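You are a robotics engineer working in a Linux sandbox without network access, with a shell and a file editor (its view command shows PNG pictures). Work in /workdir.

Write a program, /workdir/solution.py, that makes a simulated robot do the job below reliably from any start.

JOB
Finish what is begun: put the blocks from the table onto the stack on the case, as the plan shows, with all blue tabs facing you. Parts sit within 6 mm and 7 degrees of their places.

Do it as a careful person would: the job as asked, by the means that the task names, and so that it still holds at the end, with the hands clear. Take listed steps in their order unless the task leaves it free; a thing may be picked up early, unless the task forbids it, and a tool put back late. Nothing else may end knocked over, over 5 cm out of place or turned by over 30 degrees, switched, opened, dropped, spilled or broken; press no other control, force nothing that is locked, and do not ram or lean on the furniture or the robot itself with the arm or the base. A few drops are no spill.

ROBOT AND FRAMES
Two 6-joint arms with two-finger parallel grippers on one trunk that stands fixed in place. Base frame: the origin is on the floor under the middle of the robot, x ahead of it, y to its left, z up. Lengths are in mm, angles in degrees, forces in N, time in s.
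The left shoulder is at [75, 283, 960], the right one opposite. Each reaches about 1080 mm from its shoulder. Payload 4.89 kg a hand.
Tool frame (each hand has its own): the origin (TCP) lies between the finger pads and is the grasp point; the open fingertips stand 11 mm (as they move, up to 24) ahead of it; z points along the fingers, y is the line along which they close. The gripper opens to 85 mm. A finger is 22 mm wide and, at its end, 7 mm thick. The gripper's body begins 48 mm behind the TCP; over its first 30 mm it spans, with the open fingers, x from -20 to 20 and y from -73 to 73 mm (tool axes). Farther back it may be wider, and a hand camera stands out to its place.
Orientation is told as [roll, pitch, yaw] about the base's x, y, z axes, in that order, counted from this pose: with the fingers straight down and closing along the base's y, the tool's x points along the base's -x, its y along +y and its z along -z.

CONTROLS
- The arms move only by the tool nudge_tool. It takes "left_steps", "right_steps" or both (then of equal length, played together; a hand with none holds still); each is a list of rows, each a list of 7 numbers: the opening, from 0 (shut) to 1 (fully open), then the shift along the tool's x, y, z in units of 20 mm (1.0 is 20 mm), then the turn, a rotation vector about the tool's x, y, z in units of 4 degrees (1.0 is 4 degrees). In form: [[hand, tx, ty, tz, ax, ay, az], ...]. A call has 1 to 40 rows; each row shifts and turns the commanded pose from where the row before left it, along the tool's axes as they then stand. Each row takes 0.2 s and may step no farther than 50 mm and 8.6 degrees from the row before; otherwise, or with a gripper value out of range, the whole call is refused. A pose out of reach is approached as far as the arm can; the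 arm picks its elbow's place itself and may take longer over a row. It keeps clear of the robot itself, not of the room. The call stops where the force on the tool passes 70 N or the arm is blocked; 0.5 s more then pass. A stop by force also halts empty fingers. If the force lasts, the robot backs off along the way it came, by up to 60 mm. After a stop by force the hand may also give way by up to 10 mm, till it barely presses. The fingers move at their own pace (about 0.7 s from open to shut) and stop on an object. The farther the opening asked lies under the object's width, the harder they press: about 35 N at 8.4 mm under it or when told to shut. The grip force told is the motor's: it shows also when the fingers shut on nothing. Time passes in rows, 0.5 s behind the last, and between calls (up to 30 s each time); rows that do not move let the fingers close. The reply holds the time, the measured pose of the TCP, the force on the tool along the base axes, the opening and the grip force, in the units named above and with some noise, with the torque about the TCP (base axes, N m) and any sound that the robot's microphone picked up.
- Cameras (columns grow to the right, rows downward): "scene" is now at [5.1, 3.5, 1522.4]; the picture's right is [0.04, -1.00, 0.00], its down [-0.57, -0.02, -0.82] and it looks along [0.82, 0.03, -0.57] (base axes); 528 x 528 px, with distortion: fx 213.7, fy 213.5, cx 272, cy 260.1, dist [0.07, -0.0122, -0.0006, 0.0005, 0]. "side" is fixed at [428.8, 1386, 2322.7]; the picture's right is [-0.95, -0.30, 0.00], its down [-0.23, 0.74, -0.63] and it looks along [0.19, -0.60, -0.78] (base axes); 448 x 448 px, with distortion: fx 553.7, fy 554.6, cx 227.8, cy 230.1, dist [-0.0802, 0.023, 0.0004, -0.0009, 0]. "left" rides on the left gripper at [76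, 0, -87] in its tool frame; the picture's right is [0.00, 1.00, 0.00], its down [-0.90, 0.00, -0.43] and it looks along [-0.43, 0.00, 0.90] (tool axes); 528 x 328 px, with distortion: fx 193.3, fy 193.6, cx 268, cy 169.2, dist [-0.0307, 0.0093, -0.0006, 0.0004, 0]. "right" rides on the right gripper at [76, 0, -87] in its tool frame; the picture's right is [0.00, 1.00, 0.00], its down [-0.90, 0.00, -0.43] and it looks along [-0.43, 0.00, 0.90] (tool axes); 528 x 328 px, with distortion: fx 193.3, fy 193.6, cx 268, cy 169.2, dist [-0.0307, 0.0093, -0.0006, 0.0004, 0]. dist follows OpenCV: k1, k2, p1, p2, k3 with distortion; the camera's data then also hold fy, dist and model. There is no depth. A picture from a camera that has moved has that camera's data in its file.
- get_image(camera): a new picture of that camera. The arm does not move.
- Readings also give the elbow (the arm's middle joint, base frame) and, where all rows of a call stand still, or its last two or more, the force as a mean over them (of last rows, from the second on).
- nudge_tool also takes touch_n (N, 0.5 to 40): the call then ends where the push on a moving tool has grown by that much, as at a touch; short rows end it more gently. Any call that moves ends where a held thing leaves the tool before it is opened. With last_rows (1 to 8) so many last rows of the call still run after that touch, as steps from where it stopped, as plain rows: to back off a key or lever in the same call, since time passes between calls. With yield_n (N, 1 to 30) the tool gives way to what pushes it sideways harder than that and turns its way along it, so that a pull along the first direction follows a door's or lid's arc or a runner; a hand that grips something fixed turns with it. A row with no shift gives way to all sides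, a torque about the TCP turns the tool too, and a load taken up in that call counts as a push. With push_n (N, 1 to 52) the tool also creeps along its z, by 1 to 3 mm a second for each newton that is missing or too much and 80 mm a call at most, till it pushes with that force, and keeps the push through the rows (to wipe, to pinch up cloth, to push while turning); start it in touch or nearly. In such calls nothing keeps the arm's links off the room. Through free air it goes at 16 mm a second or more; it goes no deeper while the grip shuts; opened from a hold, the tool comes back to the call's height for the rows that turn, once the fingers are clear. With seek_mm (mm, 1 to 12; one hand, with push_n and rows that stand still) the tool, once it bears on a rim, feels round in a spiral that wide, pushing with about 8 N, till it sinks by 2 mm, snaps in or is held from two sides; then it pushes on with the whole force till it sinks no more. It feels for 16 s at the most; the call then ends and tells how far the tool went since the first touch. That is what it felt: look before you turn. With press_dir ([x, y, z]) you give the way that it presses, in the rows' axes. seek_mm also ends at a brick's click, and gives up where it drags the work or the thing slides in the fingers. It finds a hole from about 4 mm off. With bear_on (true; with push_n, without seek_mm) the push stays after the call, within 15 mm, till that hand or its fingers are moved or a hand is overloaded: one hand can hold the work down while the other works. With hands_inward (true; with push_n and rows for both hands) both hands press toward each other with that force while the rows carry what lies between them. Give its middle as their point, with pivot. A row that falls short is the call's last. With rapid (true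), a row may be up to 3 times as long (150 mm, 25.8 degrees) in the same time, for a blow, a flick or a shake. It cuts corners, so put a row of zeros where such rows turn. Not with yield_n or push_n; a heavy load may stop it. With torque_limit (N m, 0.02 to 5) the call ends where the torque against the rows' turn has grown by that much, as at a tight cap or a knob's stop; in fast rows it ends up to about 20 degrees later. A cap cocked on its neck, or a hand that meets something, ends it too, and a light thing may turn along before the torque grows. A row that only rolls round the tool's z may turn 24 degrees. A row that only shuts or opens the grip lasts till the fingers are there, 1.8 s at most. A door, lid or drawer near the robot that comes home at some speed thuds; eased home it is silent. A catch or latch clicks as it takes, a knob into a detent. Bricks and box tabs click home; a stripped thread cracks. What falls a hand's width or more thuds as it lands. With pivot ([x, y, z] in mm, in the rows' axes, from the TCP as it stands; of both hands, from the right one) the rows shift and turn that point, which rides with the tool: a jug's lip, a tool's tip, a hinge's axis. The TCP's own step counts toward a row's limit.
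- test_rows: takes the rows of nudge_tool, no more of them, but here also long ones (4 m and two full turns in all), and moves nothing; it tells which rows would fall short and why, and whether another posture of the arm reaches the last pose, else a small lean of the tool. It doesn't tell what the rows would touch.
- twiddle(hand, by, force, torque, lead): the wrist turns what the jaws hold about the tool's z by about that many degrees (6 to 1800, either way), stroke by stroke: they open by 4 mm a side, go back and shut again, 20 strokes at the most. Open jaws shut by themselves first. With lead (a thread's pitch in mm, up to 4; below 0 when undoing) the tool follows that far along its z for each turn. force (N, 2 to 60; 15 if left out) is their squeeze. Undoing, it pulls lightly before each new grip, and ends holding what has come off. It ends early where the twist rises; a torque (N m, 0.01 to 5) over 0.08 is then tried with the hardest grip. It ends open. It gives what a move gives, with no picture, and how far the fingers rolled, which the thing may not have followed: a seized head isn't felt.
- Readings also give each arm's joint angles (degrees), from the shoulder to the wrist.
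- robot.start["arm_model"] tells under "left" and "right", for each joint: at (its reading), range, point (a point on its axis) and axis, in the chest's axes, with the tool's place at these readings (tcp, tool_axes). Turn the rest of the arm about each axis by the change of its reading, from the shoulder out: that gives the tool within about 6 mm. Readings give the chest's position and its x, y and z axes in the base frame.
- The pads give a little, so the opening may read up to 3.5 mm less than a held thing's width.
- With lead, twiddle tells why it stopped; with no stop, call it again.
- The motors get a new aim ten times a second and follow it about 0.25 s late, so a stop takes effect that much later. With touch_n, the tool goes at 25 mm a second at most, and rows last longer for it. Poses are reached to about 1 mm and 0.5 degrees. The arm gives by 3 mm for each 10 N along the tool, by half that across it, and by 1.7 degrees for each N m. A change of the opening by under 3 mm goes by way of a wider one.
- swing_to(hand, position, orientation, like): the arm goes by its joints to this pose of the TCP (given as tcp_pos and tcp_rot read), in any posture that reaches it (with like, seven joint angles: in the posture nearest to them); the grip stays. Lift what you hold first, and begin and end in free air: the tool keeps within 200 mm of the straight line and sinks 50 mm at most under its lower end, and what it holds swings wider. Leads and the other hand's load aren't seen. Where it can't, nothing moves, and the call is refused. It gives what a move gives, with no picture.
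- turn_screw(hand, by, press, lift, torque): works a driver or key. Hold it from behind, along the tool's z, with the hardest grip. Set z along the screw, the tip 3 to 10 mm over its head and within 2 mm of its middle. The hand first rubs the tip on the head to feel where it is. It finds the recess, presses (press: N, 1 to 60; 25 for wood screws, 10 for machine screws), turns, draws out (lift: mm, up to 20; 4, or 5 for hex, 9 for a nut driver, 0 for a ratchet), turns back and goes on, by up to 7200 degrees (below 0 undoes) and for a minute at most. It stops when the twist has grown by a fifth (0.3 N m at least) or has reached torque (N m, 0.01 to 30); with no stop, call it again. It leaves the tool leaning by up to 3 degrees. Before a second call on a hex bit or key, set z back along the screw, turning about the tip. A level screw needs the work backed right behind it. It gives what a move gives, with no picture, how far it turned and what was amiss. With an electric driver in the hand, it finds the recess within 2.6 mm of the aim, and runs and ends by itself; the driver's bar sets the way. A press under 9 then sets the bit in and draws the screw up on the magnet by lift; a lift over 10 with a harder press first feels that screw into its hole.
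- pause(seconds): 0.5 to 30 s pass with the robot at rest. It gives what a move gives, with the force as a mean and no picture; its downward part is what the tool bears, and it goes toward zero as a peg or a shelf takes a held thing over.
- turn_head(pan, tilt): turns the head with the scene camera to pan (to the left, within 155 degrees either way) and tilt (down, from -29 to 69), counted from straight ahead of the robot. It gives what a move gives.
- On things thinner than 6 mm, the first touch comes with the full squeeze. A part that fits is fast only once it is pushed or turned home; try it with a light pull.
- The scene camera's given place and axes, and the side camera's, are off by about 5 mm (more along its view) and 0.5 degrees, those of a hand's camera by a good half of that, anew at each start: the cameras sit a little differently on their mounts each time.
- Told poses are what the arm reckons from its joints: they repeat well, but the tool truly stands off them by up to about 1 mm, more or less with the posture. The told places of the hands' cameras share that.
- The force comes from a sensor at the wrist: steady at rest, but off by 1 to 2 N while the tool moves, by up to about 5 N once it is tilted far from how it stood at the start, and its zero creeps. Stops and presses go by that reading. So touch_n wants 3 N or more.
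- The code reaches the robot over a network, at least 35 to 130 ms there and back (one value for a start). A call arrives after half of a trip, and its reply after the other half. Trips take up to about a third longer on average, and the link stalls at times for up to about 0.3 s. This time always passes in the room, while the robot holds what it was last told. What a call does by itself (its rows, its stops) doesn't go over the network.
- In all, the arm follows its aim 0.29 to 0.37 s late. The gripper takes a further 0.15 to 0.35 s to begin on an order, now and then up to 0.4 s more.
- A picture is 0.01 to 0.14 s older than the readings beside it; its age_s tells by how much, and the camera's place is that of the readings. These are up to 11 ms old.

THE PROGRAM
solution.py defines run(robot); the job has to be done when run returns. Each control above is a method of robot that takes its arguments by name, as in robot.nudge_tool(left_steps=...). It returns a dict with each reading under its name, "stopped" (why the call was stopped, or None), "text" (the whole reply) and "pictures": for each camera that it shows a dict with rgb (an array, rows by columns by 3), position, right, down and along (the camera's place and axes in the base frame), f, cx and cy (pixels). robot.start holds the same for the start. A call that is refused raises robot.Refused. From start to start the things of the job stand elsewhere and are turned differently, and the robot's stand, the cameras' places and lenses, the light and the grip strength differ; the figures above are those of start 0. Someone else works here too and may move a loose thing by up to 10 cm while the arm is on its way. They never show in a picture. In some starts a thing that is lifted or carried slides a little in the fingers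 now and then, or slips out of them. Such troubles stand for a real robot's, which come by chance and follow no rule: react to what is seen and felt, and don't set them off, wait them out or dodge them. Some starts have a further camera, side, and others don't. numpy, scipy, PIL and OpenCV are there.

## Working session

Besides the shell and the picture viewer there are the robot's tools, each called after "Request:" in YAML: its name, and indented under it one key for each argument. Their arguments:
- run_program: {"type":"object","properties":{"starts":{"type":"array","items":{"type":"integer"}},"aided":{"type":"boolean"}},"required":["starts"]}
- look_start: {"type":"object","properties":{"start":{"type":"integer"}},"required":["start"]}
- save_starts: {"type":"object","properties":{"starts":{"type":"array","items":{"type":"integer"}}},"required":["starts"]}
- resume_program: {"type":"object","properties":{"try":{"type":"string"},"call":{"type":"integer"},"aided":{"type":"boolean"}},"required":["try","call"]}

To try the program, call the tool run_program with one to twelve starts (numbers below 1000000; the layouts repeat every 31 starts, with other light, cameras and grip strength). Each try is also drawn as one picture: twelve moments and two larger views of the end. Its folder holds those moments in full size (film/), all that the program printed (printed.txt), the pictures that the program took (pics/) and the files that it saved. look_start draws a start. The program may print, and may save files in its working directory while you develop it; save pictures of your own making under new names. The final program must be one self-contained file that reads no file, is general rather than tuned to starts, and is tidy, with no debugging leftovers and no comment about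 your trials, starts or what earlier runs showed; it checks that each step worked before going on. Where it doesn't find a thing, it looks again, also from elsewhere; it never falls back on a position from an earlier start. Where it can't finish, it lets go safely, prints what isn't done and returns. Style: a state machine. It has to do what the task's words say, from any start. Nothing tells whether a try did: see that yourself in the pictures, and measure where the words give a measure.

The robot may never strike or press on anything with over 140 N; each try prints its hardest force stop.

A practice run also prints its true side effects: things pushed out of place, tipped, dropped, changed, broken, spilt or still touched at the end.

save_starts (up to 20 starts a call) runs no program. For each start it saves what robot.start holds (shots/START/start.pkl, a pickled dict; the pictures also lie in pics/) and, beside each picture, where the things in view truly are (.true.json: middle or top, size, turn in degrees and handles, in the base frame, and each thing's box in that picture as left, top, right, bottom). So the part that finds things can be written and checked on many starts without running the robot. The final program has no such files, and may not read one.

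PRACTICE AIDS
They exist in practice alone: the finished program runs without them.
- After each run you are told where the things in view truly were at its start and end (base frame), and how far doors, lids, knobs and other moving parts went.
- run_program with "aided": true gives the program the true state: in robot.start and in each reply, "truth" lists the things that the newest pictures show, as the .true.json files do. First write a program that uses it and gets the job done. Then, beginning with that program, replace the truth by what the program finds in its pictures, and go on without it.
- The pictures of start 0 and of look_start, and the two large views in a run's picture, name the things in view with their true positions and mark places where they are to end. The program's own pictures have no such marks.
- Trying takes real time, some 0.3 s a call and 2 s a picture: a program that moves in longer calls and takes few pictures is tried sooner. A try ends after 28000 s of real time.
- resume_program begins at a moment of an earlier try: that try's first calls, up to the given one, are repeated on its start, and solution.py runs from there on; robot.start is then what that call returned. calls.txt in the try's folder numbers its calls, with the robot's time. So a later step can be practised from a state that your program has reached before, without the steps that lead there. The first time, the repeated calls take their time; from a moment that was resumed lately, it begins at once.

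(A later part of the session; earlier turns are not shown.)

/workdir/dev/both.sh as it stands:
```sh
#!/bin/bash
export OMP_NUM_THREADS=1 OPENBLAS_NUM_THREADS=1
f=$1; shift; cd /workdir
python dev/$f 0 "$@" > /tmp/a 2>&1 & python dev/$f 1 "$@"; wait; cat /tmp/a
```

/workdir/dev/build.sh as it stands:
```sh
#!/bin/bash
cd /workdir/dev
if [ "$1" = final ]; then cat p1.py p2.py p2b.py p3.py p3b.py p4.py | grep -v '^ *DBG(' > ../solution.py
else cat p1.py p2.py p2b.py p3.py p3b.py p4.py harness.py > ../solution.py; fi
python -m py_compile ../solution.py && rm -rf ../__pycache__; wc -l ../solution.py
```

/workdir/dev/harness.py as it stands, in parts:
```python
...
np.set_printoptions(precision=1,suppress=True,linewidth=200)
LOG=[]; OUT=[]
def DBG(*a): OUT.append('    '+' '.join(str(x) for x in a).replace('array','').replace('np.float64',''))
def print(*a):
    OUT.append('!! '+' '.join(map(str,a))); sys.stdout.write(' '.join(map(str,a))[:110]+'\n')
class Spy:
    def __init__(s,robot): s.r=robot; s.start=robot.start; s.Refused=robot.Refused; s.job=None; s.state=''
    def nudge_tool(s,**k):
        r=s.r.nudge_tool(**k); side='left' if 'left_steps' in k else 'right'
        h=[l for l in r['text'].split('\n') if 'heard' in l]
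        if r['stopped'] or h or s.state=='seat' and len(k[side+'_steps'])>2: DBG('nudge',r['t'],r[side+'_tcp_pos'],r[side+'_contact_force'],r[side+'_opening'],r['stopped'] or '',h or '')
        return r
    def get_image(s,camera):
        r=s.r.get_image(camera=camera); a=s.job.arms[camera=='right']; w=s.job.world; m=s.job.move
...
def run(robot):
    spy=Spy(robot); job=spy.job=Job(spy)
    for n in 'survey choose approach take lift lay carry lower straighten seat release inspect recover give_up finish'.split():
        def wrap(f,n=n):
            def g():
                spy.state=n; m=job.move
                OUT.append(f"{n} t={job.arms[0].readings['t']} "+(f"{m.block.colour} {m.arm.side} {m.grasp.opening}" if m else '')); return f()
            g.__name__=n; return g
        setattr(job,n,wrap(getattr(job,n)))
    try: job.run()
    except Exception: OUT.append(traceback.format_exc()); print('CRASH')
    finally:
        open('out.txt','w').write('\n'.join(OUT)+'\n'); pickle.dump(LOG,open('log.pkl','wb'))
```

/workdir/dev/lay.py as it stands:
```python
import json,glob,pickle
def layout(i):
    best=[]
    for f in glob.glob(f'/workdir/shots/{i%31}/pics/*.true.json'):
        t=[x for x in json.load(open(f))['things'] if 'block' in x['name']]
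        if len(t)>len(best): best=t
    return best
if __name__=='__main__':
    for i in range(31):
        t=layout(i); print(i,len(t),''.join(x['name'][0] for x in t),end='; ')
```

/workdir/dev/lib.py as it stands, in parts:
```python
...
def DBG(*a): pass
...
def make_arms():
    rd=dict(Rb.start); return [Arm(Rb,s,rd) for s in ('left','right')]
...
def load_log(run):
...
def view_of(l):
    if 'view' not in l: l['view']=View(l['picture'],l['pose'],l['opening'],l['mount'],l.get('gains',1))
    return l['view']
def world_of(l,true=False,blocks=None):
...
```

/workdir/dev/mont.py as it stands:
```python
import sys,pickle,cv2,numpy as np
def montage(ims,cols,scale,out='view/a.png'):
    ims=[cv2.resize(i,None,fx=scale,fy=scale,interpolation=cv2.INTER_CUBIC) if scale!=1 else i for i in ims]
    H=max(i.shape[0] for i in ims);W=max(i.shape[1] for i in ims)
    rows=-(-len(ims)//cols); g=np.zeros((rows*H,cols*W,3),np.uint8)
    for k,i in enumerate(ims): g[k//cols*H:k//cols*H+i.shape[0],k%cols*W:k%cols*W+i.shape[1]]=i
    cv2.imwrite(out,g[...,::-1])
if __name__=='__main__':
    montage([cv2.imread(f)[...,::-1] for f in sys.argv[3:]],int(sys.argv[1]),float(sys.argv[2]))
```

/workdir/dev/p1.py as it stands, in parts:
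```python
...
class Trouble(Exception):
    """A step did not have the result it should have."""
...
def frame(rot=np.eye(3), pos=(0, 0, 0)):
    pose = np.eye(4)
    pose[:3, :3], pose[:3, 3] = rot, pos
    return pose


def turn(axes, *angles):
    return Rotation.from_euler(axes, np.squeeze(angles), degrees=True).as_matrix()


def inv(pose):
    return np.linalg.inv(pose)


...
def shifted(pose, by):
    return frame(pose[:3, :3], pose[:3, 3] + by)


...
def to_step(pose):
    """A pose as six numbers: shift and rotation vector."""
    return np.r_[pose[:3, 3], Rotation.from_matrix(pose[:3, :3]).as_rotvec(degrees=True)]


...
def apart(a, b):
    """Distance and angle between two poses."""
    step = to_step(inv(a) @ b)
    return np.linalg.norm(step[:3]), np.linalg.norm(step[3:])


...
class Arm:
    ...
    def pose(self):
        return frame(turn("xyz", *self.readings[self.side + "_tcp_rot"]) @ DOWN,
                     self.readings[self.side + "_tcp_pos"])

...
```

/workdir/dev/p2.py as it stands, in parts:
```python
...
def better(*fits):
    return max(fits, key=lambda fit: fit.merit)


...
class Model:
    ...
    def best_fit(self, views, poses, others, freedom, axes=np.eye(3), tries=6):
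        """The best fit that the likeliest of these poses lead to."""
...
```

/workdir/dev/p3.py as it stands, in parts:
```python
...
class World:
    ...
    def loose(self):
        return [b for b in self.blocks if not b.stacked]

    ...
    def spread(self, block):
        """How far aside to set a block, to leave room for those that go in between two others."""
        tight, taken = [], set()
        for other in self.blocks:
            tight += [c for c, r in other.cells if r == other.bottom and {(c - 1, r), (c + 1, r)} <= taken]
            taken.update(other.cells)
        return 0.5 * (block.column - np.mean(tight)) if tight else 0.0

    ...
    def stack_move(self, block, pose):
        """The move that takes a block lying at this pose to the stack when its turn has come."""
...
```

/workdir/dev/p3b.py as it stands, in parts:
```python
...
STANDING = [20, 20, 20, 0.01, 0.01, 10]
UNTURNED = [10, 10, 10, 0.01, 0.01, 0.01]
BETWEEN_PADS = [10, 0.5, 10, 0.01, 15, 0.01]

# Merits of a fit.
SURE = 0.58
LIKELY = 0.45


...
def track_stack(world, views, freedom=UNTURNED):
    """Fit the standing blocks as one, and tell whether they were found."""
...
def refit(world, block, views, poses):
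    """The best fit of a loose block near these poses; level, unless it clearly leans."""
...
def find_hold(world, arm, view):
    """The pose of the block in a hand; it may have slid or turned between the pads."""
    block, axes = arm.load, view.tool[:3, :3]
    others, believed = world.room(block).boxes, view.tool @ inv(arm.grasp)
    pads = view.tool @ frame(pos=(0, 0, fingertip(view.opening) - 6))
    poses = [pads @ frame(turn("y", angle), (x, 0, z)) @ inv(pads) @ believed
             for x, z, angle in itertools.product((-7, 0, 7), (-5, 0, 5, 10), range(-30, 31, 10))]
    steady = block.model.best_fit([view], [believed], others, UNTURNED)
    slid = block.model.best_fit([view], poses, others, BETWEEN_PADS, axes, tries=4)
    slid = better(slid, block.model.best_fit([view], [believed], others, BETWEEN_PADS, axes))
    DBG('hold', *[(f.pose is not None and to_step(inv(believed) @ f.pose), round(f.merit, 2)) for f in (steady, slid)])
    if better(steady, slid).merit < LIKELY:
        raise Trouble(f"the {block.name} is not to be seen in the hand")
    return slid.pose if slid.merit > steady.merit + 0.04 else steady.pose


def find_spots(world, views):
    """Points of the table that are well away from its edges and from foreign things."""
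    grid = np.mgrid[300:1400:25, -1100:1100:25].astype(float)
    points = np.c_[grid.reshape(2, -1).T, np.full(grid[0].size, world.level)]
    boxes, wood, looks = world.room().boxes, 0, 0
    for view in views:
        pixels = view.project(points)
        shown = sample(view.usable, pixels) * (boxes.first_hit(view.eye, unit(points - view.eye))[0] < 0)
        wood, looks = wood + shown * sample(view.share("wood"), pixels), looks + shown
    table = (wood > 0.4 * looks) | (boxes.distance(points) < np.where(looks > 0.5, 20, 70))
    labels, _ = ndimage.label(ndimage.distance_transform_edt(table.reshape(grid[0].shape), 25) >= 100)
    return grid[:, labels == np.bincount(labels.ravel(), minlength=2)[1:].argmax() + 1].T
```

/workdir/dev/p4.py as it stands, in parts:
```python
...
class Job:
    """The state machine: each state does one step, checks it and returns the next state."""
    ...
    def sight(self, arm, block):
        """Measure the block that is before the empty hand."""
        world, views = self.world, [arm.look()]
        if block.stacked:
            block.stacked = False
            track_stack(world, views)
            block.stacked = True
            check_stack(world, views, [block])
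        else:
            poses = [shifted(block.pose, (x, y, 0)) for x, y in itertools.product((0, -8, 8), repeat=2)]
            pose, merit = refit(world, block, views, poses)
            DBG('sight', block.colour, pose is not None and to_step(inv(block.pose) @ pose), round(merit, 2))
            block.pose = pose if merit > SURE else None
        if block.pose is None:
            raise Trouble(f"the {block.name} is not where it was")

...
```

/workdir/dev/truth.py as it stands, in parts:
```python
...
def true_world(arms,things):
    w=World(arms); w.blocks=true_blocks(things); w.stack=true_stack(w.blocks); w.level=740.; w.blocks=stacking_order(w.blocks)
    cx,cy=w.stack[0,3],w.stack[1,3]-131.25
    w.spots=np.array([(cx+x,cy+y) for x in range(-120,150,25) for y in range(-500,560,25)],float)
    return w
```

```bash
cd /workdir/dev && python - <<'EOF'
s=open('p3b.py').read()
a=s.index('    steady = block.model.best_fit'); b=s.index('def find_spots')
s=s[:a]+'''    straight = block.model.best_fit([view], [believed], others, ALONG_PADS, axes)
    turned = better(block.model.best_fit([view], poses, others, BETWEEN_PADS, axes, tries=4),
                    block.model.best_fit([view], [believed], others, BETWEEN_PADS, axes))
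    DBG('hold', *[(f.pose is not None and to_step(inv(believed) @ f.pose), round(f.merit, 2)) for f in (straight, turned)])
    if better(straight, turned).merit < LIKELY:
        raise Trouble(f"the {block.name} is not to be seen in the hand")
    return turned.pose if turned.merit > straight.merit + 0.015 else straight.pose


'''+s[b:]
s=s.replace('BETWEEN_PADS = [','ALONG_PADS = [10, 0.5, 10, 0.01, 0.01, 0.01]\nBETWEEN_PADS = [').replace('LIKELY = 0.45','LIKELY = 0.38')
open('p3b.py','w').write(s)
EOF
cd .. && cat > dev/t24.py <<'EOF'
exec(open('/workdir/dev/lib.py').read())
runs=[os.path.basename(d) for d in sorted(glob.glob('runs/009*')+glob.glob('runs/010*'))]
R=[]
for run in runs[int(sys.argv[1])::2]:
    L=load_log(run); I=[l for l in L if l['tag']=='inspect'][:3]; V=[view_of(l) for l in I]
    w=world_of(I[0]); tw=world_of(I[0],True); ts=true_world(w.arms,layout(int(run[9:])%31)).stack
    track_stack(w,V,STANDING)
    for b,t in zip(w.blocks,tw.blocks):
        C=frame(pos=b.middle); f=refit(w,b,V,[b.pose@frame(turn('y',y)) for y in (0,-12,12)])
        rel=lambda p,s:to_step(inv(s@b.slot@C)@p@C)[[0,1,2,4]]
        R.append((run,b.colour,rel(t.pose,ts),rel(b.pose,w.stack),rel(f.pose,w.stack),f.merit))
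pickle.dump(R,open(f'/tmp/h{sys.argv[1]}.pkl','wb'))
EOF
cat > dev/t24b.py <<'EOF'
import pickle,numpy as np
np.set_printoptions(precision=1,suppress=True,linewidth=200)
R=sum((pickle.load(open(f'/tmp/h{i}.pkl','rb')) for i in (0,1)),[])
for k in range(10):
    r=R[k::10]; T,B,F=(np.array([x[i] for x in r]) for i in (2,3,4))
    print(f'{r[0][1]:7}','true',T.mean(0),np.abs(T).max(0),'belief err',np.abs(B-T).max(0),'fit err',(F-T).mean(0),(F-T).std(0),np.abs(F-T).max(0),round(min(x[5] for x in r),2))
EOF
dev/both.sh t24.py; python dev/t24b.py
```

```text
green   true [ 0.1 -0.1 -0.6  0. ] [1.3 0.1 0.6 0. ] belief err [1.2 0.1 0.7 0. ] fit err [-0.7  1.3  1.8  0.1] [0.7 0.5 0.6 0.3] [2.6 1.9 2.6 0.6] 0.69
purple  true [ 0.6 -0.1 -0.6 -0.1] [1.9 0.1 0.6 1. ] belief err [1.9 0.1 0.7 1. ] fit err [-0.2  0.4  1.1 -0.2] [0.7 0.6 0.6 0.3] [2.1 1.2 2.2 0.7] 0.66
red     true [ 0.9 -0.1 -0.  -0.1] [2.5 0.1 0.6 1. ] belief err [2.5 0.1 0.7 1. ] fit err [-0.7  0.1 -0.1  0.3] [0.8 0.7 0.7 0.4] [2.7 1.3 1.3 1.1] 0.68
blue    true [-0.3 -0.4  0.4 -0. ] [2.1 0.4 1.6 1. ] belief err [3.1 1.8 1.3 1.3] fit err [-1.3  0.9  1.7  1. ] [0.8 0.6 0.8 0.6] [2.9 1.6 2.9 2.2] 0.56
white   true [ 1.  -0.4 -0.2 -0.1] [3.  0.4 2.4 1. ] belief err [3.  1.8 2.3 1. ] fit err [-0.6 -0.4  0.1 -0. ] [0.7 0.5 0.6 0.3] [2.4 1.3 1.1 0.6] 0.72
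yellow  true [-1.5 -0.4 -0.5 -0.5] [3.  0.4 2.4 3. ] belief err [4.  1.4 2.5 3. ] fit err [-0.7 -0.5  0.5  1.2] [0.8 0.5 0.5 0.9] [2.8 1.3 1.4 3.2] 0.7
pink    true [-2.2 -0.4 -1.   0.1] [3.5 0.4 2.6 1. ] belief err [2.2 1.3 1.8 1. ] fit err [-0.3 -1.   0.3 -0.7] [0.8 0.9 0.6 0.9] [2.2 2.6 1.4 2.6] 0.63
teal    true [ 2.2 -0.9 -0.6  0.3] [4.5 0.9 1.6 1. ] belief err [3.4 1.  1.6 1.1] fit err [-0.8  0.2 -0.3  0.7] [0.9 0.7 0.8 0.4] [2.8 1.3 2.1 1.5] 0.62
red     true [ 0.7 -1.6 -0.3  0.1] [3.8 1.6 1.8 1. ] belief err [3.6 0.8 1.9 1. ] fit err [-0.3 -0.   0.8 -0.6] [0.9 0.4 0.6 0.9] [2.4 0.8 1.9 2.3] 0.68
orange  true [-1.1 -1.4  0.4 -0.7] [4.  1.4 5.4 4. ] belief err [2.2 1.8 3.  4. ] fit err [-1.  -0.8 -0.  -0.4] [1.1 0.5 0.5 0.4] [3.6 1.6 1.1 1.1] 0.7
```

```bash
cd /workdir && python - <<'EOF'
exec(open('/workdir/dev/lib.py').read())
np.set_printoptions(precision=1,suppress=True,linewidth=200)
R=sum((pickle.load(open(f'/tmp/h{i}.pkl','rb')) for i in (0,1)),[])
for k in range(0,len(R),10):
    r=R[k:k+10]; run=r[0][0]; tw=true_world(make_arms(),layout(int(run[9:])%31))
    s=np.array([to_step(inv(tw.stack@b.slot)@b.pose)[0] for b in tw.blocks[:3]])
    print(run[9:].rjust(3),s,np.array([x[2][0] for x in r]),np.array([x[3][0] for x in r[3:]]))
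EOF
grep -n "yellow\|white" runs/010_start100/out.txt | head -0; python - <<'EOF'
import json,glob
f=sorted(glob.glob('/workdir/shots/0/pics/*.true.json'))[2]; print(f); print(open(f).read()[:2500])
EOF
```

```text
  0 [0.3 0.8 0.5] [ 1.3  1.9  2.5  2.1  3.   1.3 -0.5  4.5  3.8  1.2] [-1.   0.  -2.6 -2.7  1.1  0.2 -1. ]
  3 [0.2 0.8 0.5] [-0.8 -0.2  0.5 -1.  -1.  -2.9 -3.5  1.5 -1.2 -4. ] [ 0.5  0.1 -1.3 -2.7  0.9 -1.1 -2.8]
101 [0.2 0.8 0.5] [ 0.2  0.8  1.6 -0.   1.1 -2.  -2.6  3.4  0.8 -1. ] [-0.5 -0.1 -2.7 -2.8  2.2 -0.1 -1.6]
103 [0.2 0.8 0.5] [-0.8 -0.2  0.5 -1.   1.  -2.  -2.5  1.5 -0.2 -3. ] [-0.7  0.9 -2.1 -2.9  1.  -0.4 -2.4]
105 [0.2 0.7 0.5] [-0.7  0.7  0.5 -1.   0.  -2.  -1.5  1.5 -0.4 -1.5] [-0.5 -0.6 -1.7 -1.6  0.2 -0.2 -1.7]
107 [ 0.2 -0.2  0.5] [ 0.2  0.8  1.5  0.   2.  -1.  -1.5  3.5  1.7 -1. ] [-0.5  0.6 -2.8 -2.5  1.6  0.9 -2.3]
110 [ 0.2 -0.2  0.5] [-0.7 -0.2  0.5 -1.   1.  -1.9 -2.6  1.4  0.8 -1. ] [-0.7  0.5 -2.3 -2.8  0.8  0.7 -2. ]
112 [0.2 0.8 0.5] [ 0.2  0.8  0.5 -0.   0.  -1.9 -2.5  1.5  0.8 -0.9] [ 0.   0.2 -1.9 -2.2  1.8 -0.1 -2.2]
 16 [0.2 0.8 0.5] [ 0.2  0.8  0.5 -1.   1.  -3.  -2.5  2.5  0.8 -1. ] [ 0.   1.2 -2.7 -2.3  1.4 -0.  -1.5]
100 [0.2 0.7 0.5] [ 0.3  0.7  0.5  0.   1.1 -0.9 -2.5  2.5  0.8  0.1] [-1.1  0.1 -1.1 -2.6  2.2 -0.1 -2. ]
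102 [0.2 0.8 0.5] [ 0.2  0.8  1.5  0.   2.  -2.  -2.5  2.5  0.6 -1. ] [ 0.   1.  -2.2 -2.6  1.2  0.5 -1.2]
104 [0.2 0.8 0.5] [ 0.2  0.8  1.5  1.   1.   0.  -2.5  2.4  1.8 -1. ] [ 0.3 -0.2 -1.2 -2.8  1.3  0.8 -1.9]
106 [0.2 0.8 0.5] [ 0.2  0.8  0.5  0.   2.  -1.  -1.4  1.5 -0.4 -1. ] [-0.3  0.8 -1.5 -2.6  0.9 -0.6 -1.6]
108 [0.2 0.8 0.5] [ 0.2  0.8  0.5 -1.1  1.  -1.9 -2.5  1.5  0.9 -0.9] [-0.7  0.9 -1.8 -1.6  0.8  0.  -1.8]
111 [0.2 0.8 0.5] [ 0.2  0.8  0.5 -1.   0.  -2.  -2.5  1.4 -0.2 -0.9] [-0.1  0.2 -1.6 -2.6  1.4  0.3 -0.9]
/workdir/shots/0/pics/000_scene.true.json
{"time_s": 0.0, "things": [{"name": "square block", "centre": [793.0, -13.0, 857.0], "size": [74.0, 74.0, 50.0], "yaw": -90.0, "tilt": 90, "foot_top_z": [820.0, 894.0], "box": [274, 271, 290, 290]}, {"name": "l-shaped block", "centre": [794.0, 81.0, 857.0], "size": [112.0, 74.0, 50.0], "yaw": -90.0, "tilt": 90, "foot_top_z": [820.0, 894.0], "box": [250, 270, 274, 289]}, {"name": "l-shaped block", "centre": [794.0, 193.0, 857.0], "size": [112.0, 74.0, 50.0], "yaw": -90.0, "tilt": 90, "foot_top_z": [820.0, 894.0], "box": [227, 270, 251, 288]}, {"name": "zigzag block", "centre": [834.0, 654.0, 765.0], "size": [74.0, 112.0, 50.0], "yaw": 75.0, "tilt": 0, "foot_top_z": [740.0, 790.0], "box": [137, 279, 167, 297]}, {"name": "zigzag block", "centre": [872.0, 361.0, 765.0], "size": [74.0, 112.0, 50.0], "yaw": -180.0, "tilt": 0, "foot_top_z": [740.0, 790.0], "box": [199, 276, 223, 291]}, {"name": "t-shaped block", "centre": [677.0, 437.0, 765.0], "size": [74.0, 112.0, 50.0], "yaw": -26.0, "tilt": 0, "foot_top_z": [740.0, 790.0], "box": [167, 302, 194, 324]}, {"name": "l-shaped block", "centre": [829.0, 490.0, 765.0], "size": [74.0, 112.0, 50.0], "yaw": -92.0, "tilt": 0, "foot_top_z": [740.0, 790.0], "box": [172, 279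, 196, 299]}, {"name": "t-shaped block", "centre": [780.0, -245.0, 765.0], "size": [74.0, 112.0, 50.0], "yaw": 161.0, "tilt": 0, "foot_top_z": [740.0, 790.0], "box": [316, 290, 341, 309]}, {"name": "l-shaped block", "centre": [1013.0, -28.0, 765.0], "size": [112.0, 74.0, 50.0], "yaw": -40.0, "tilt": 0, "foot_top_z": [740.0, 790.0], "box": [273, 260, 290, 273]}, {"name": "straight block", "centre": [659.0, -208.0, 765.0], "size": [149.0, 37.0, 50.0], "yaw": 63.0, "tilt": 0, "foot_top_z": [740.0, 790.0], "box": [308, 306, 344, 330]}, {"name": "small aluminium case", "centre": [793.0, 100.0, 780.0], "size": [380.0, 204.0, 80.0], "yaw": -90.0, "tilt": 0, "foot_top_z": [740.0, 820.0], "box": [216, 272, 299, 312]}]}
```

```bash
cd /workdir/dev && python - <<'EOF'
s=open('p3.py').read()
s=s.replace('return 0.5 * (block.column','return 0.4 * (block.column')
open('p3.py','w').write(s)
s=open('p4.py').read()
s=s.replace('block.pose = pose if merit > SURE else None','block.pose = pose if merit > GOOD else None')
open('p4.py','w').write(s)
s=open('p3b.py').read()
s=s.replace('SURE = 0.58\n','SURE = 0.58\nGOOD = 0.5\n')
open('p3b.py','w').write(s)
s=open('harness.py').read()
s=s.replace('''    def nudge_tool(s,**k):
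''','''    def nudge_tool(s,**k):
        key='left_steps' if 'left_steps' in k else 'right_steps'
        if FORCE and s.state=='carry' and s.job.world.blocks.index(s.job.move.block)==s.drop[0] and len(k[key])>5:
            n=max(1,int(len(k[key])*s.drop[1])); DBG('FORCED DROP',s.drop); s.drop=(-1,0)
            s.r.nudge_tool(**{key:k[key][:n]}); r=s.r.nudge_tool(**{key:[[.4]+[0]*6]*6+[[0]*7]*4}); r['stopped']='dropped'; return r
''')
s=s.replace('''    spy=Spy(robot); job=spy.job=Job(spy)
''','''    spy=Spy(robot); job=spy.job=Job(spy)
    rng=np.random.default_rng(int(robot.start['pictures']['left']['f']*1000+robot.start['pictures']['left']['cx']*10)); spy.drop=(rng.integers(3,10),rng.uniform(.15,1)); spy.fake=rng.integers(1,9)
''')
s=s.replace('''                spy.state=n; m=job.move
''','''                spy.state=n; m=job.move
                if FORCE and n=='choose':
                    spy.fake-=1; w=job.world
                    if spy.fake==0 and w.loose() and w.loose()[0].pose is not None:
                        b=w.loose()[0]
                        for _ in range(50):
                            p=shifted(b.pose@frame(turn('z',rng.uniform(-30,30))),[*rng.uniform(-70,70,2),0])
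                            if w.stack_move(b,p): DBG('FORCED MOVE',apart(p,b.pose)); b.pose=p; break
''')
s=s.replace('LOG=[]; OUT=[]','LOG=[]; OUT=[]; FORCE=True')
open('harness.py','w').write(s)
EOF
./build.sh
```

```text
1702 ../solution.py
```

Request:
run_program:
  starts: [113,114,115,116,117,118,119,120]
  aided: true

```text
start 113: the program ran to its end; ended at 856 s after 536 calls; force stops 0; side effects: none; picture: runs/011_start113/film.png
truly, at the start (base frame, mm): square block middle [843.0, -63.0, 857.0], turned -90.0 degrees; l-shaped block middle [844.0, 31.0, 857.0], turned -90.0 degrees; l-shaped block middle [844.0, 143.0, 857.0], turned -90.0 degrees; zigzag block middle [740.0, 309.0, 765.0], turned -86.0 degrees; zigzag block middle [945.0, 312.0, 765.0], turned -109.0 degrees; t-shaped block middle [743.0, 450.0, 765.0], turned -106.0 degrees; l-shaped block middle [902.0, 491.0, 765.0], turned -119.0 degrees; t-shaped block middle [834.0, -281.0, 765.0], turned -89.0 degrees; l-shaped block middle [1041.0, -239.0, 765.0], turned -73.0 degrees; straight block middle [1001.0, -364.0, 765.0], turned 171.0 degrees; small aluminium case middle [843.0, 50.0, 780.0], turned -90.0 degrees
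truly, at the end (base frame, mm): square block middle [843.0, -63.0, 857.0], turned -90.0 degrees; l-shaped block middle [844.0, 31.0, 857.0], turned -90.0 degrees; l-shaped block middle [844.0, 143.0, 857.0], turned -90.0 degrees; zigzag block middle [844.0, 126.0, 913.0], turned -91.0 degrees; zigzag block middle [843.0, 50.0, 913.0], turned -90.0 degrees; t-shaped block middle [844.0, -26.0, 913.0], turned -91.0 degrees; l-shaped block middle [844.0, 165.0, 913.0], turned -90.0 degrees; t-shaped block middle [844.0, -63.0, 950.0], turned -91.0 degrees; l-shaped block middle [844.0, -7.0, 968.0], turned -90.0 degrees; straight block middle [844.0, 125.0, 987.0], turned -89.0 degrees
approach: the yellow block of column 2, row 3 is not where it was
carry: the right arm did not arrive (dropped)
the teal block of column 8, row 4 has slipped out of the fingers
The stack stands as the plan shows.

start 114: the program ran to its end; ended at 862 s after 556 calls; force stops 0; side effects: none; picture: runs/011_start114/film.png
truly, at the start (base frame, mm): square block middle [793.0, -63.0, 857.0], turned -90.0 degrees; l-shaped block middle [793.0, 31.0, 857.0], turned -90.0 degrees; l-shaped block middle [793.0, 144.0, 857.0], turned -90.0 degrees; zigzag block middle [738.0, 325.0, 765.0], turned 37.0 degrees; zigzag block middle [899.0, 384.0, 765.0], turned -32.0 degrees; t-shaped block middle [679.0, 580.0, 765.0], turned 155.0 degrees; l-shaped block middle [914.0, 545.0, 765.0], turned 177.0 degrees; t-shaped block middle [821.0, -285.0, 765.0], turned -14.0 degrees; l-shaped block middle [1035.0, -247.0, 765.0], turned 130.0 degrees; straight block middle [649.0, -138.0, 765.0], turned -88.0 degrees; small aluminium case middle [793.0, 50.0, 780.0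], turned -90.0 degrees
truly, at the end (base frame, mm): square block middle [794.0, -63.0, 857.0], turned -90.0 degrees; l-shaped block middle [794.0, 32.0, 857.0], turned -90.0 degrees; l-shaped block middle [794.0, 144.0, 857.0], turned -90.0 degrees; zigzag block middle [793.0, 127.0, 913.0], turned -91.0 degrees; zigzag block middle [794.0, 51.0, 913.0], turned -89.0 degrees; t-shaped block middle [793.0, -25.0, 913.0], turned -91.0 degrees; l-shaped block middle [794.0, 164.0, 913.0], turned -90.0 degrees; t-shaped block middle [793.0, -64.0, 950.0], turned -91.0 degrees; l-shaped block middle [798.0, -6.0, 968.0], turned -90.0 degrees; straight block middle [795.0, 127.0, 987.0], turned -90.0 degrees
approach: the yellow block of column 2, row 3 is not where it was
carry: the right arm did not arrive (dropped)
the teal block of column 8, row 4 has slipped out of the fingers
The stack stands as the plan shows.

start 115: the program ran to its end; ended at 859 s after 532 calls; force stops 0; side effects: none; picture: runs/011_start115/film.png
truly, at the start (base frame, mm): square block middle [793.0, -213.0, 857.0], turned -90.0 degrees; l-shaped block middle [793.0, -119.0, 857.0], turned -90.0 degrees; l-shaped block middle [793.0, -7.0, 857.0], turned -90.0 degrees; zigzag block middle [755.0, 181.0, 765.0], turned 111.0 degrees; zigzag block middle [940.0, 182.0, 765.0], turned 42.0 degrees; t-shaped block middle [739.0, 326.0, 765.0], turned 96.0 degrees; l-shaped block middle [933.0, 388.0, 765.0], turned -46.0 degrees; t-shaped block middle [872.0, -346.0, 765.0], turned -89.0 degrees; l-shaped block middle [769.0, -473.0, 765.0], turned -105.0 degrees; straight block middle [1032.0, -423.0, 765.0], turned -117.0 degrees; small aluminium case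 middle [793.0, -100.0, 780.0], turned -90.0 degrees
truly, at the end (base frame, mm): square block middle [793.0, -213.0, 857.0], turned -90.0 degrees; l-shaped block middle [794.0, -119.0, 857.0], turned -90.0 degrees; l-shaped block middle [794.0, -7.0, 857.0], turned -90.0 degrees; zigzag block middle [793.0, -24.0, 913.0], turned -91.0 degrees; zigzag block middle [793.0, -100.0, 913.0], turned -90.0 degrees; t-shaped block middle [793.0, -175.0, 913.0], turned -90.0 degrees; l-shaped block middle [793.0, 13.0, 913.0], turned -91.0 degrees; t-shaped block middle [794.0, -214.0, 950.0], turned -91.0 degrees; l-shaped block middle [794.0, -156.0, 968.0], turned -90.0 degrees; straight block middle [795.0, -24.0, 987.0], turned -90.0 degrees
approach: the pink block of column 1, row 3 is not where it was
carry: the right arm did not arrive (dropped)
the teal block of column 8, row 4 has slipped out of the fingers
The stack stands as the plan shows.

start 116: the program ran to its end; ended at 797 s after 503 calls; force stops 0; side effects: none; picture: runs/011_start116/film.png
truly, at the start (base frame, mm): square block middle [793.0, -63.0, 857.0], turned -90.0 degrees; l-shaped block middle [794.0, 31.0, 857.0], turned -90.0 degrees; l-shaped block middle [794.0, 143.0, 857.0], turned -90.0 degrees; zigzag block middle [743.0, 350.0, 765.0], turned -93.0 degrees; zigzag block middle [879.0, 344.0, 765.0], turned -103.0 degrees; t-shaped block middle [720.0, 516.0, 765.0], turned -55.0 degrees; l-shaped block middle [889.0, 478.0, 765.0], turned -84.0 degrees; t-shaped block middle [1008.0, -178.0, 765.0], turned -108.0 degrees; l-shaped block middle [909.0, -347.0, 765.0], turned 124.0 degrees; straight block middle [691.0, -237.0, 765.0], turned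 103.0 degrees; small aluminium case middle [793.0, 50.0, 780.0], turned -90.0 degrees
truly, at the end (base frame, mm): square block middle [793.0, -62.0, 857.0], turned -90.0 degrees; l-shaped block middle [794.0, 31.0, 857.0], turned -90.0 degrees; l-shaped block middle [794.0, 143.0, 857.0], turned -90.0 degrees; zigzag block middle [794.0, 126.0, 913.0], turned -90.0 degrees; zigzag block middle [793.0, 50.0, 913.0], turned -90.0 degrees; t-shaped block middle [793.0, -26.0, 913.0], turned -90.0 degrees; l-shaped block middle [795.0, 165.0, 913.0], turned -90.0 degrees; t-shaped block middle [792.0, -63.0, 950.0], turned -90.0 degrees; l-shaped block middle [794.0, -7.0, 968.0], turned -91.0 degrees; straight block middle [795.0, 127.0, 987.0], turned -90.0 degrees
approach: the pink block of column 1, row 3 is not where it was
carry: the right arm did not arrive (dropped)
the teal block of column 8, row 4 has slipped out of the fingers
The stack stands as the plan shows.

start 117: the program ran to its end; ended at 969 s after 585 calls; force stops 0; side effects: none; picture: runs/011_start117/film.png
truly, at the start (base frame, mm): square block middle [793.0, -113.0, 857.0], turned -90.0 degrees; l-shaped block middle [793.0, -19.0, 857.0], turned -90.0 degrees; l-shaped block middle [794.0, 93.0, 857.0], turned -90.0 degrees; zigzag block middle [671.0, 247.0, 765.0], turned -87.0 degrees; zigzag block middle [880.0, 284.0, 765.0], turned -8.0 degrees; t-shaped block middle [720.0, 418.0, 765.0], turned -45.0 degrees; l-shaped block middle [869.0, 452.0, 765.0], turned 131.0 degrees; t-shaped block middle [732.0, -290.0, 765.0], turned 161.0 degrees; l-shaped block middle [911.0, -413.0, 765.0], turned -88.0 degrees; straight block middle [634.0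, -187.0, 765.0], turned -91.0 degrees; small aluminium case middle [793.0, 0.0, 780.0], turned -90.0 degrees
truly, at the end (base frame, mm): square block middle [794.0, -113.0, 857.0], turned -90.0 degrees; l-shaped block middle [794.0, -18.0, 857.0], turned -90.0 degrees; l-shaped block middle [794.0, 93.0, 857.0], turned -90.0 degrees; zigzag block middle [792.0, 76.0, 913.0], turned -92.0 degrees; zigzag block middle [794.0, 1.0, 913.0], turned -91.0 degrees; t-shaped block middle [793.0, -75.0, 913.0], turned -90.0 degrees; l-shaped block middle [793.0, 113.0, 913.0], turned -91.0 degrees; t-shaped block middle [793.0, -113.0, 950.0], turned -90.0 degrees; l-shaped block middle [794.0, -56.0, 968.0], turned -90.0 degrees; straight block middle [795.0, 76.0, 987.0], turned -89.0 degrees
approach: the orange block of column 2, row 5 is not where it was
search: not found: the orange block of column 2, row 5
approach: the yellow block of column 2, row 3 is not where it was
carry: the right arm did not arrive (dropped)
the teal block of column 8, row 4 has slipped out of the fingers
The stack stands as the plan shows.

start 118: the program ran to its end; ended at 761 s after 468 calls; force stops 0; side effects: none; picture: runs/011_start118/film.png
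truly, at the start (base frame, mm): square block middle [793.0, -113.0, 857.0], turned -90.0 degrees; l-shaped block middle [793.0, -19.0, 857.0], turned -90.0 degrees; l-shaped block middle [794.0, 93.0, 857.0], turned -90.0 degrees; zigzag block middle [733.0, 335.0, 765.0], turned -86.0 degrees; zigzag block middle [885.0, 326.0, 765.0], turned 57.0 degrees; t-shaped block middle [703.0, 482.0, 765.0], turned 174.0 degrees; l-shaped block middle [839.0, 509.0, 765.0], turned 138.0 degrees; t-shaped block middle [869.0, -281.0, 765.0], turned -146.0 degrees; l-shaped block middle [968.0, -465.0, 765.0], turned -120.0 degrees; straight block middle [769.0, -366.0, 765.0], turned -92.0 degrees; small aluminium case middle [793.0, 0.0, 780.0], turned -90.0 degrees
truly, at the end (base frame, mm): square block middle [794.0, -113.0, 857.0], turned -90.0 degrees; l-shaped block middle [794.0, -19.0, 857.0], turned -90.0 degrees; l-shaped block middle [794.0, 93.0, 857.0], turned -90.0 degrees; zigzag block middle [793.0, 76.0, 913.0], turned -90.0 degrees; zigzag block middle [794.0, 0.0, 913.0], turned -90.0 degrees; t-shaped block middle [795.0, -75.0, 913.0], turned -90.0 degrees; l-shaped block middle [794.0, 113.0, 913.0], turned -90.0 degrees; t-shaped block middle [794.0, -113.0, 950.0], turned -90.0 degrees; l-shaped block middle [795.0, -57.0, 968.0], turned -89.0 degrees; straight block middle [794.0, 75.0, 987.0], turned -89.0 degrees
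approach: the pink block of column 1, row 3 is not where it was
carry: the right arm did not arrive (dropped)
the teal block of column 8, row 4 has slipped out of the fingers
The stack stands as the plan shows.

start 119: the program ran to its end; ended at 814 s after 506 calls; force stops 0; side effects: none; picture: runs/011_start119/film.png
truly, at the start (base frame, mm): square block middle [843.0, -163.0, 857.0], turned -90.0 degrees; l-shaped block middle [843.0, -69.0, 857.0], turned -90.0 degrees; l-shaped block middle [844.0, 43.0, 857.0], turned -90.0 degrees; zigzag block middle [761.0, 247.0, 765.0], turned -90.0 degrees; zigzag block middle [883.0, 239.0, 765.0], turned 7.0 degrees; t-shaped block middle [757.0, 382.0, 765.0], turned -125.0 degrees; l-shaped block middle [924.0, 423.0, 765.0], turned -89.0 degrees; t-shaped block middle [1083.0, -192.0, 765.0], turned 141.0 degrees; l-shaped block middle [946.0, -384.0, 765.0], turned 123.0 degrees; straight block middle [781.0, -428.0, 765.0], turned 68.0 degrees; small aluminium case middle [843.0, -50.0, 780.0], turned -90.0 degrees
truly, at the end (base frame, mm): square block middle [843.0, -163.0, 857.0], turned -90.0 degrees; l-shaped block middle [844.0, -69.0, 857.0], turned -90.0 degrees; l-shaped block middle [844.0, 43.0, 857.0], turned -90.0 degrees; zigzag block middle [843.0, 25.0, 913.0], turned -91.0 degrees; zigzag block middle [843.0, -49.0, 913.0], turned -90.0 degrees; t-shaped block middle [843.0, -125.0, 913.0], turned -91.0 degrees; l-shaped block middle [844.0, 63.0, 913.0], turned -90.0 degrees; t-shaped block middle [842.0, -164.0, 950.0], turned -89.0 degrees; l-shaped block middle [844.0, -106.0, 968.0], turned -88.0 degrees; straight block middle [844.0, 27.0, 987.0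], turned -90.0 degrees
approach: the pink block of column 1, row 3 is not where it was
carry: the right arm did not arrive (dropped)
the teal block of column 8, row 4 has slipped out of the fingers
The stack stands as the plan shows.

start 120: the program ran to its end; ended at 775 s after 454 calls; force stops 0; side effects: none; picture: runs/011_start120/film.png
truly, at the start (base frame, mm): square block middle [843.0, -63.0, 857.0], turned -90.0 degrees; l-shaped block middle [843.0, 31.0, 857.0], turned -90.0 degrees; l-shaped block middle [843.0, 144.0, 857.0], turned -90.0 degrees; zigzag block middle [688.0, 321.0, 765.0], turned -129.0 degrees; zigzag block middle [845.0, 333.0, 765.0], turned 109.0 degrees; t-shaped block middle [719.0, 531.0, 765.0], turned 13.0 degrees; l-shaped block middle [895.0, 523.0, 765.0], turned 94.0 degrees; t-shaped block middle [805.0, -314.0, 765.0], turned -10.0 degrees; l-shaped block middle [988.0, -242.0, 765.0], turned -52.0 degrees; straight block middle [710.0, -256.0, 765.0], turned -86.0 degrees
truly, at the end (base frame, mm): square block middle [844.0, -63.0, 857.0], turned -90.0 degrees; l-shaped block middle [844.0, 31.0, 857.0], turned -90.0 degrees; l-shaped block middle [844.0, 144.0, 857.0], turned -90.0 degrees; zigzag block middle [844.0, 126.0, 913.0], turned -91.0 degrees; zigzag block middle [843.0, 50.0, 913.0], turned -90.0 degrees; t-shaped block middle [843.0, -25.0, 913.0], turned -90.0 degrees; l-shaped block middle [844.0, 164.0, 913.0], turned -91.0 degrees; t-shaped block middle [1189.0, -433.0, 768.0], turned 109.0 degrees; l-shaped block middle [871.0, -488.0, 765.0], turned -60.0 degrees; straight block middle [710.0, -256.0, 765.0], turned -86.0 degrees
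approach: the pink block of column 1, row 3 is not where it was
carry: the right arm did not arrive (dropped)
the teal block of column 8, row 4 has slipped out of the fingers
Not done: the teal block of column 8, row 4 is not on the stack; the red block of column 6, row 5 is not on th
```

```bash
cd /workdir && for s in 113 114 115 116 117 118 119 120; do echo == $s; awk '/FORCED DROP/{f=1} f' runs/011_start$s/out.txt | grep -v "^    \(check\|track\|nudge\|pic [0-9]*$\)" | awk '/^carry/{exit} {print}' | grep -v "^choose\|^take\|^survey\|^search\|^recover\|^!!\|find red\|find orange" | cut -c1-170; done
```

```text
== 113
    FORCED DROP (np.int64(7), 0.6018162494355861)
    find teal 60 0.54
    find teal 60 0.73
approach t=549.8 teal right 62.0
    pic 64 truth-belief [0.9 1.3 2.9] 80.0 180
    sight teal [ 0.5  2.2 -1.3  0.  -0.   0.3] 0.8
lift t=582.1 teal right 62.0
    pic 65 truth-belief [-0.1  0.4  2.1] 79.0 180
    hold (([ 0. , -0.1, -1.7, -0. , -0. , -0. ]), (0.76)) (([-0.1,  0.4, -1.4, -0.3, -0. , -0. ]), (0.79))
lay t=585.8 teal right 62.0
    pic 66 truth-belief [0.2 0.1 1.7] 0.0 90
    hold (([ 0. , -0.8, -0.3,  0. , -0. , -0. ]), (0.64)) (([ 0. , -1. , -0.3,  0.1, -0. , -0. ]), (0.64))
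    pic 67 truth-belief [1.4 1.4 1.6] 0.0 90
    sight teal [ 1.  -0.9  0.2  0.   0.7  0. ] 0.57
approach t=605.0 teal right 62.0
    pic 68 truth-belief [0.3 0.9 0.7] 0.0 90
    sight teal [-0.   0.3  0.6  0.  -0.5  0. ] 0.81
lift t=618.3 teal right 62.0
    pic 69 truth-belief [ 0.7 -0.6 -0.1] 0.0 90
    hold (([ 0.2, -0.4, -0.7,  0. ,  0. , -0. ]), (0.77)) (([ 0.2, -0.4, -0.6,  0.9,  0. , -0. ]), (0.82))
lay t=622.1 teal right 62.0
    pic 70 truth-belief [ 1.  -0.4 -0.6] -120.0 1
    hold (([ 0.1,  0.3, -0.1, -0. ,  0. , -0. ]), (0.87)) (([ 0.1,  0.2, -0.1, -0.1,  0. , -0. ]), (0.87))
    pic 71 truth-belief [-0.7  0.9  1.4] -121.0 0
    sight teal [ 0.1 -0.6  1.1  0.   0.  -0.5] 0.83
approach t=644.7 teal right 18.0
    pic 72 truth-belief [-0.2  0.8  0.3] -121.0 0
    sight teal [-0.4 -0.3 -0.2 -0.  -0.   0.1] 0.72
lift t=662.2 teal right 18.0
    pic 73 truth-belief [-0.1 -0.6 -0.2] -120.0 0
    hold (([ 0.7, -0.1,  0.2, -0. , -0. ,  0. ]), (0.76)) (([ 0.7, -0.1,  0.3, -0. , -0.1,  0. ]), (0.76))
== 114
    FORCED DROP (np.int64(7), 0.6018162494355861)
    find teal 60 0.69
approach t=548.4 teal right 62.0
    pic 64 truth-belief [2.2 0.1 2.9] -103.0 0
    sight teal [-0.6  2.3  1.3  0.  -0.  -0.4] 0.81
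lift t=575.7 teal right 62.0
    pic 65 truth-belief [-1.1  0.7  1.2] -103.0 0
    hold (([-0.1, -0.5,  2.4, -0. , -0. ,  0. ]), (0.62)) (([-0.1, -0.4,  1.3, -1.4, -0. ,  0. ]), (0.68))
lay t=579.7 teal right 62.0
    pic 66 truth-belief [-0.6  0.   0.5] -89.0 1
    hold (([-0.1,  0.1, -0. , -0. , -0. ,  0. ]), (0.71)) (([-0.1,  0. ,  0.3,  0.2, -0. ,  0. ]), (0.72))
    pic 67 truth-belief [ 0.  -0.4  3.2] -90.0 0
    sight teal [ 0.2  0.8  2.1  0.  -0.  -0.1] 0.82
approach t=595.3 teal right 18.0
    pic 68 truth-belief [-0.9 -0.2  1.1] -90.0 0
    sight teal [-0.6 -0.9  0.6 -0.  -0.   0.1] 0.76
lift t=607.0 teal right 18.0
    pic 69 truth-belief [-0.3 -0.4  0.7] -90.0 0
    hold (([-0. ,  0. ,  0.7, -0. , -0. , -0. ]), (0.8)) (([ 0. , -0. ,  0.7, -0. , -0.2, -0. ]), (0.8))
== 115
    FORCED DROP (np.int64(7), 0.6018162494355861)
    find teal 60 0.38
    find teal 60 0.44
    find teal 60 0.44
    find teal 1 0.4
    find teal 60 0.4
    find teal 60 0.41
    find teal 60 0.45
    find teal 1 0.46
    find teal 60 0.72
approach t=638.6 teal right 18.0
    pic 78 truth-belief [1.6 3.2 2.7] 168.0 26
    sight teal [-1.  -2.5  3.7 -0.  -0.4 -0.8] 0.74
lift t=667.7 teal right 18.0
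    pic 79 truth-belief [-0.7  0.   0.3] 167.0 26
    hold (([ 1. , -0.2,  0.9,  0. , -0. ,  0. ]), (0.7)) (([ 1. , -0.2,  0.9,  0. , -0.7, -0. ]), (0.71))
== 116
    FORCED DROP (np.int64(7), 0.6018162494355861)
    find teal 60 0.47
    find teal 60 0.75
approach t=514.0 teal right 62.0
    pic 60 truth-belief [ 1.5 -0.3  1.4] -41.0 90
    sight teal [-1.3  0.7  1.  -0.6 -0.  -0. ] 0.75
lift t=549.9 teal right 62.0
    pic 61 truth-belief [ 0.1 -0.7  0.5] -69.0 90
    hold (([-0.5, -0. ,  0.6,  0. , -0. , -0. ]), (0.75)) (([-0.5, -0.1,  0.7,  0. , -0.4, -0. ]), (0.76))
lay t=553.6 teal right 62.0
    pic 62 truth-belief [ 0.4  0.4 -0.6] 30.0 0
    hold (([-0. ,  0. ,  0.1,  0. , -0. , -0. ]), (0.8)) (([ 0.3, -0. ,  0.1,  0. , -0.7, -0. ]), (0.83))
    pic 63 truth-belief [1.1 0.7 0.4] 30.0 0
    sight teal [ 0.7  0.   0.1 -0.  -0.  -0.1] 0.82
approach t=578.0 teal right 18.0
    pic 64 truth-belief [0.5 0.3 0.2] 30.0 0
    sight teal [-0.2  0.2 -0.3 -0.  -0.   0. ] 0.78
lift t=592.1 teal right 18.0
    pic 65 truth-belief [-0.7  0.1  0.4] 30.0 0
    hold (([-0.6,  0. ,  0.4,  0. , -0. , -0. ]), (0.8)) (([-0.6,  0. ,  0.5,  0. , -0.2, -0. ]), (0.8))
== 117
    FORCED DROP (np.int64(7), 0.6018162494355861)
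    find teal 60 0.54
    find teal 60 0.72
approach t=656.3 teal right 62.0
    pic 79 truth-belief [1.4 0.5 3.2] -150.0 180
    sight teal [-0.9  0.4 -1.8 -0.  -0.  -0.6] 0.78
lift t=687.3 teal right 62.0
    pic 80 truth-belief [-0.1 -1.   0.3] -150.0 180
    hold (([ 0.4, -0.1,  0.5,  0. , -0. , -0. ]), (0.81)) (([ 0.6,  0.1,  0. ,  0. ,  2.4, -0. ]), (0.83))
lay t=690.9 teal right 62.0
    pic 81 truth-belief [-0.4 -0.9  1.1] 16.0 88
    hold (([ 0.2, -0. ,  1.2,  0. ,  0. , -0. ]), (0.67)) (([ 0.3, -0. ,  1.2, -0. ,  1.1, -0. ]), (0.67))
    pic 82 truth-belief [-0.8 -1.3  0.6] -148.0 90
    sight teal [ 0.2 -0.2  0.  -0.   0.   0. ] 0.67
approach t=708.8 teal right 62.0
    pic 83 truth-belief [-0.9 -1.1  0.8] -148.0 90
    sight teal [ 0.2  0.2 -2.5  0.3 -0.   0. ] 0.72
lift t=724.9 teal right 62.0
    pic 84 truth-belief [ 0.4 -0.2  0.5] -44.0 90
    hold (([-0.4,  0.1,  0.2,  0. ,  0. ,  0. ]), (0.74)) (([-0.4,  0.1, -0.2, -0. ,  0.5,  0. ]), (0.74))
lay t=728.5 teal right 62.0
    pic 85 truth-belief [ 0.7 -0.6  0.1] -30.0 0
    hold (([-0.1,  0. , -0.5, -0. , -0. ,  0. ]), (0.78)) (([ 0.2,  0. , -0.6, -0. , -0.7,  0. ]), (0.79))
    pic 86 truth-belief [ 1.1 -0.7  0.7] -30.0 0
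    sight teal [ 1.7  0.8 -1.4 -0.  -0.   0.1] 0.81
approach t=753.7 teal right 18.0
    pic 87 truth-belief [-0.8 -0.5  2. ] -30.0 0
    sight teal [-0.8 -0.7  0.6 -0.  -0.  -0.2] 0.78
lift t=768.2 teal right 18.0
    pic 88 truth-belief [-0.  -0.6  1.1] -30.0 0
    hold (([ 0.1, -0.2,  0.1, -0. , -0. , -0. ]), (0.81)) (([ 0.3, -0.2,  0.1, -0. , -0.8, -0. ]), (0.82))
== 118
    FORCED DROP (np.int64(7), 0.6018162494355861)
    find teal 60 0.77
approach t=537.8 teal right 18.0
    pic 60 truth-belief [ 0.2 -0.9  1.2] 149.0 0
    sight teal [-1.   0.3  1.  -0.   0.  -0.3] 0.74
lift t=564.5 teal right 18.0
    pic 61 truth-belief [0.4 0.2 0.4] 148.0 0
    hold (([-0.2,  0.1,  0.6,  0. , -0. , -0. ]), (0.7)) (([-0.1,  0.1,  0.6, -0. , -0.4, -0. ]), (0.7))
== 119
    FORCED DROP (np.int64(7), 0.6018162494355861)
    find teal 60 0.38
    find teal 60 0.74
approach t=532.8 teal right 62.0
    pic 60 truth-belief [0.1 3.4 2.6] 67.0 90
    sight teal [ 4.2  0.7  0.3 -0.6  0.6  0. ] 0.8
lift t=568.5 teal right 62.0
    pic 61 truth-belief [-1.  -0.1  0.1] 67.0 90
    hold (([ 0.1, -0.6,  0.7,  0. ,  0. ,  0. ]), (0.82)) (([ 0.1, -0.4,  0.4,  0.3,  0. ,  0. ]), (0.83))
lay t=572.4 teal right 62.0
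    pic 62 truth-belief [-0.1 -0.1 -0.5] 0.0 0
    hold (([ 0. ,  0.2,  0.1, -0. ,  0. ,  0. ]), (0.8)) (([-0. ,  0.2,  0.1,  0. ,  0. ,  0. ]), (0.8))
    pic 63 truth-belief [-0.6  0.   2. ] 0.0 0
    sight teal [-0.3  0.6  1.7  0.   0.   0.2] 0.75
approach t=591.0 teal right 18.0
    pic 64 truth-belief [-0.3 -0.6  0.3] 0.0 0
    sight teal [ 0.  -1.2 -0.1 -0.  -0.  -0.3] 0.82
lift t=604.0 teal right 18.0
    pic 65 truth-belief [-0.6  0.  -0.6] 0.0 0
    hold (([-0.2,  0. ,  0.1,  0. , -0. , -0. ]), (0.76)) (([ 0.1, -0. ,  0.2,  0. , -1.2, -0. ]), (0.76))
== 120
    FORCED DROP (np.int64(7), 0.6018162494355861)
    find teal 60 0.55
    find teal 60 0.7
    find teal 1 0.77
    find teal 1 0.68
    find teal 1 0.74
    find teal 1 0.73
approach t=751.8 blue left 18.0
    pic 96 truth-belief [-1.8 -1.1  2.1] -90.0 90
give_up t=769.8 
finish t=769.8 
```

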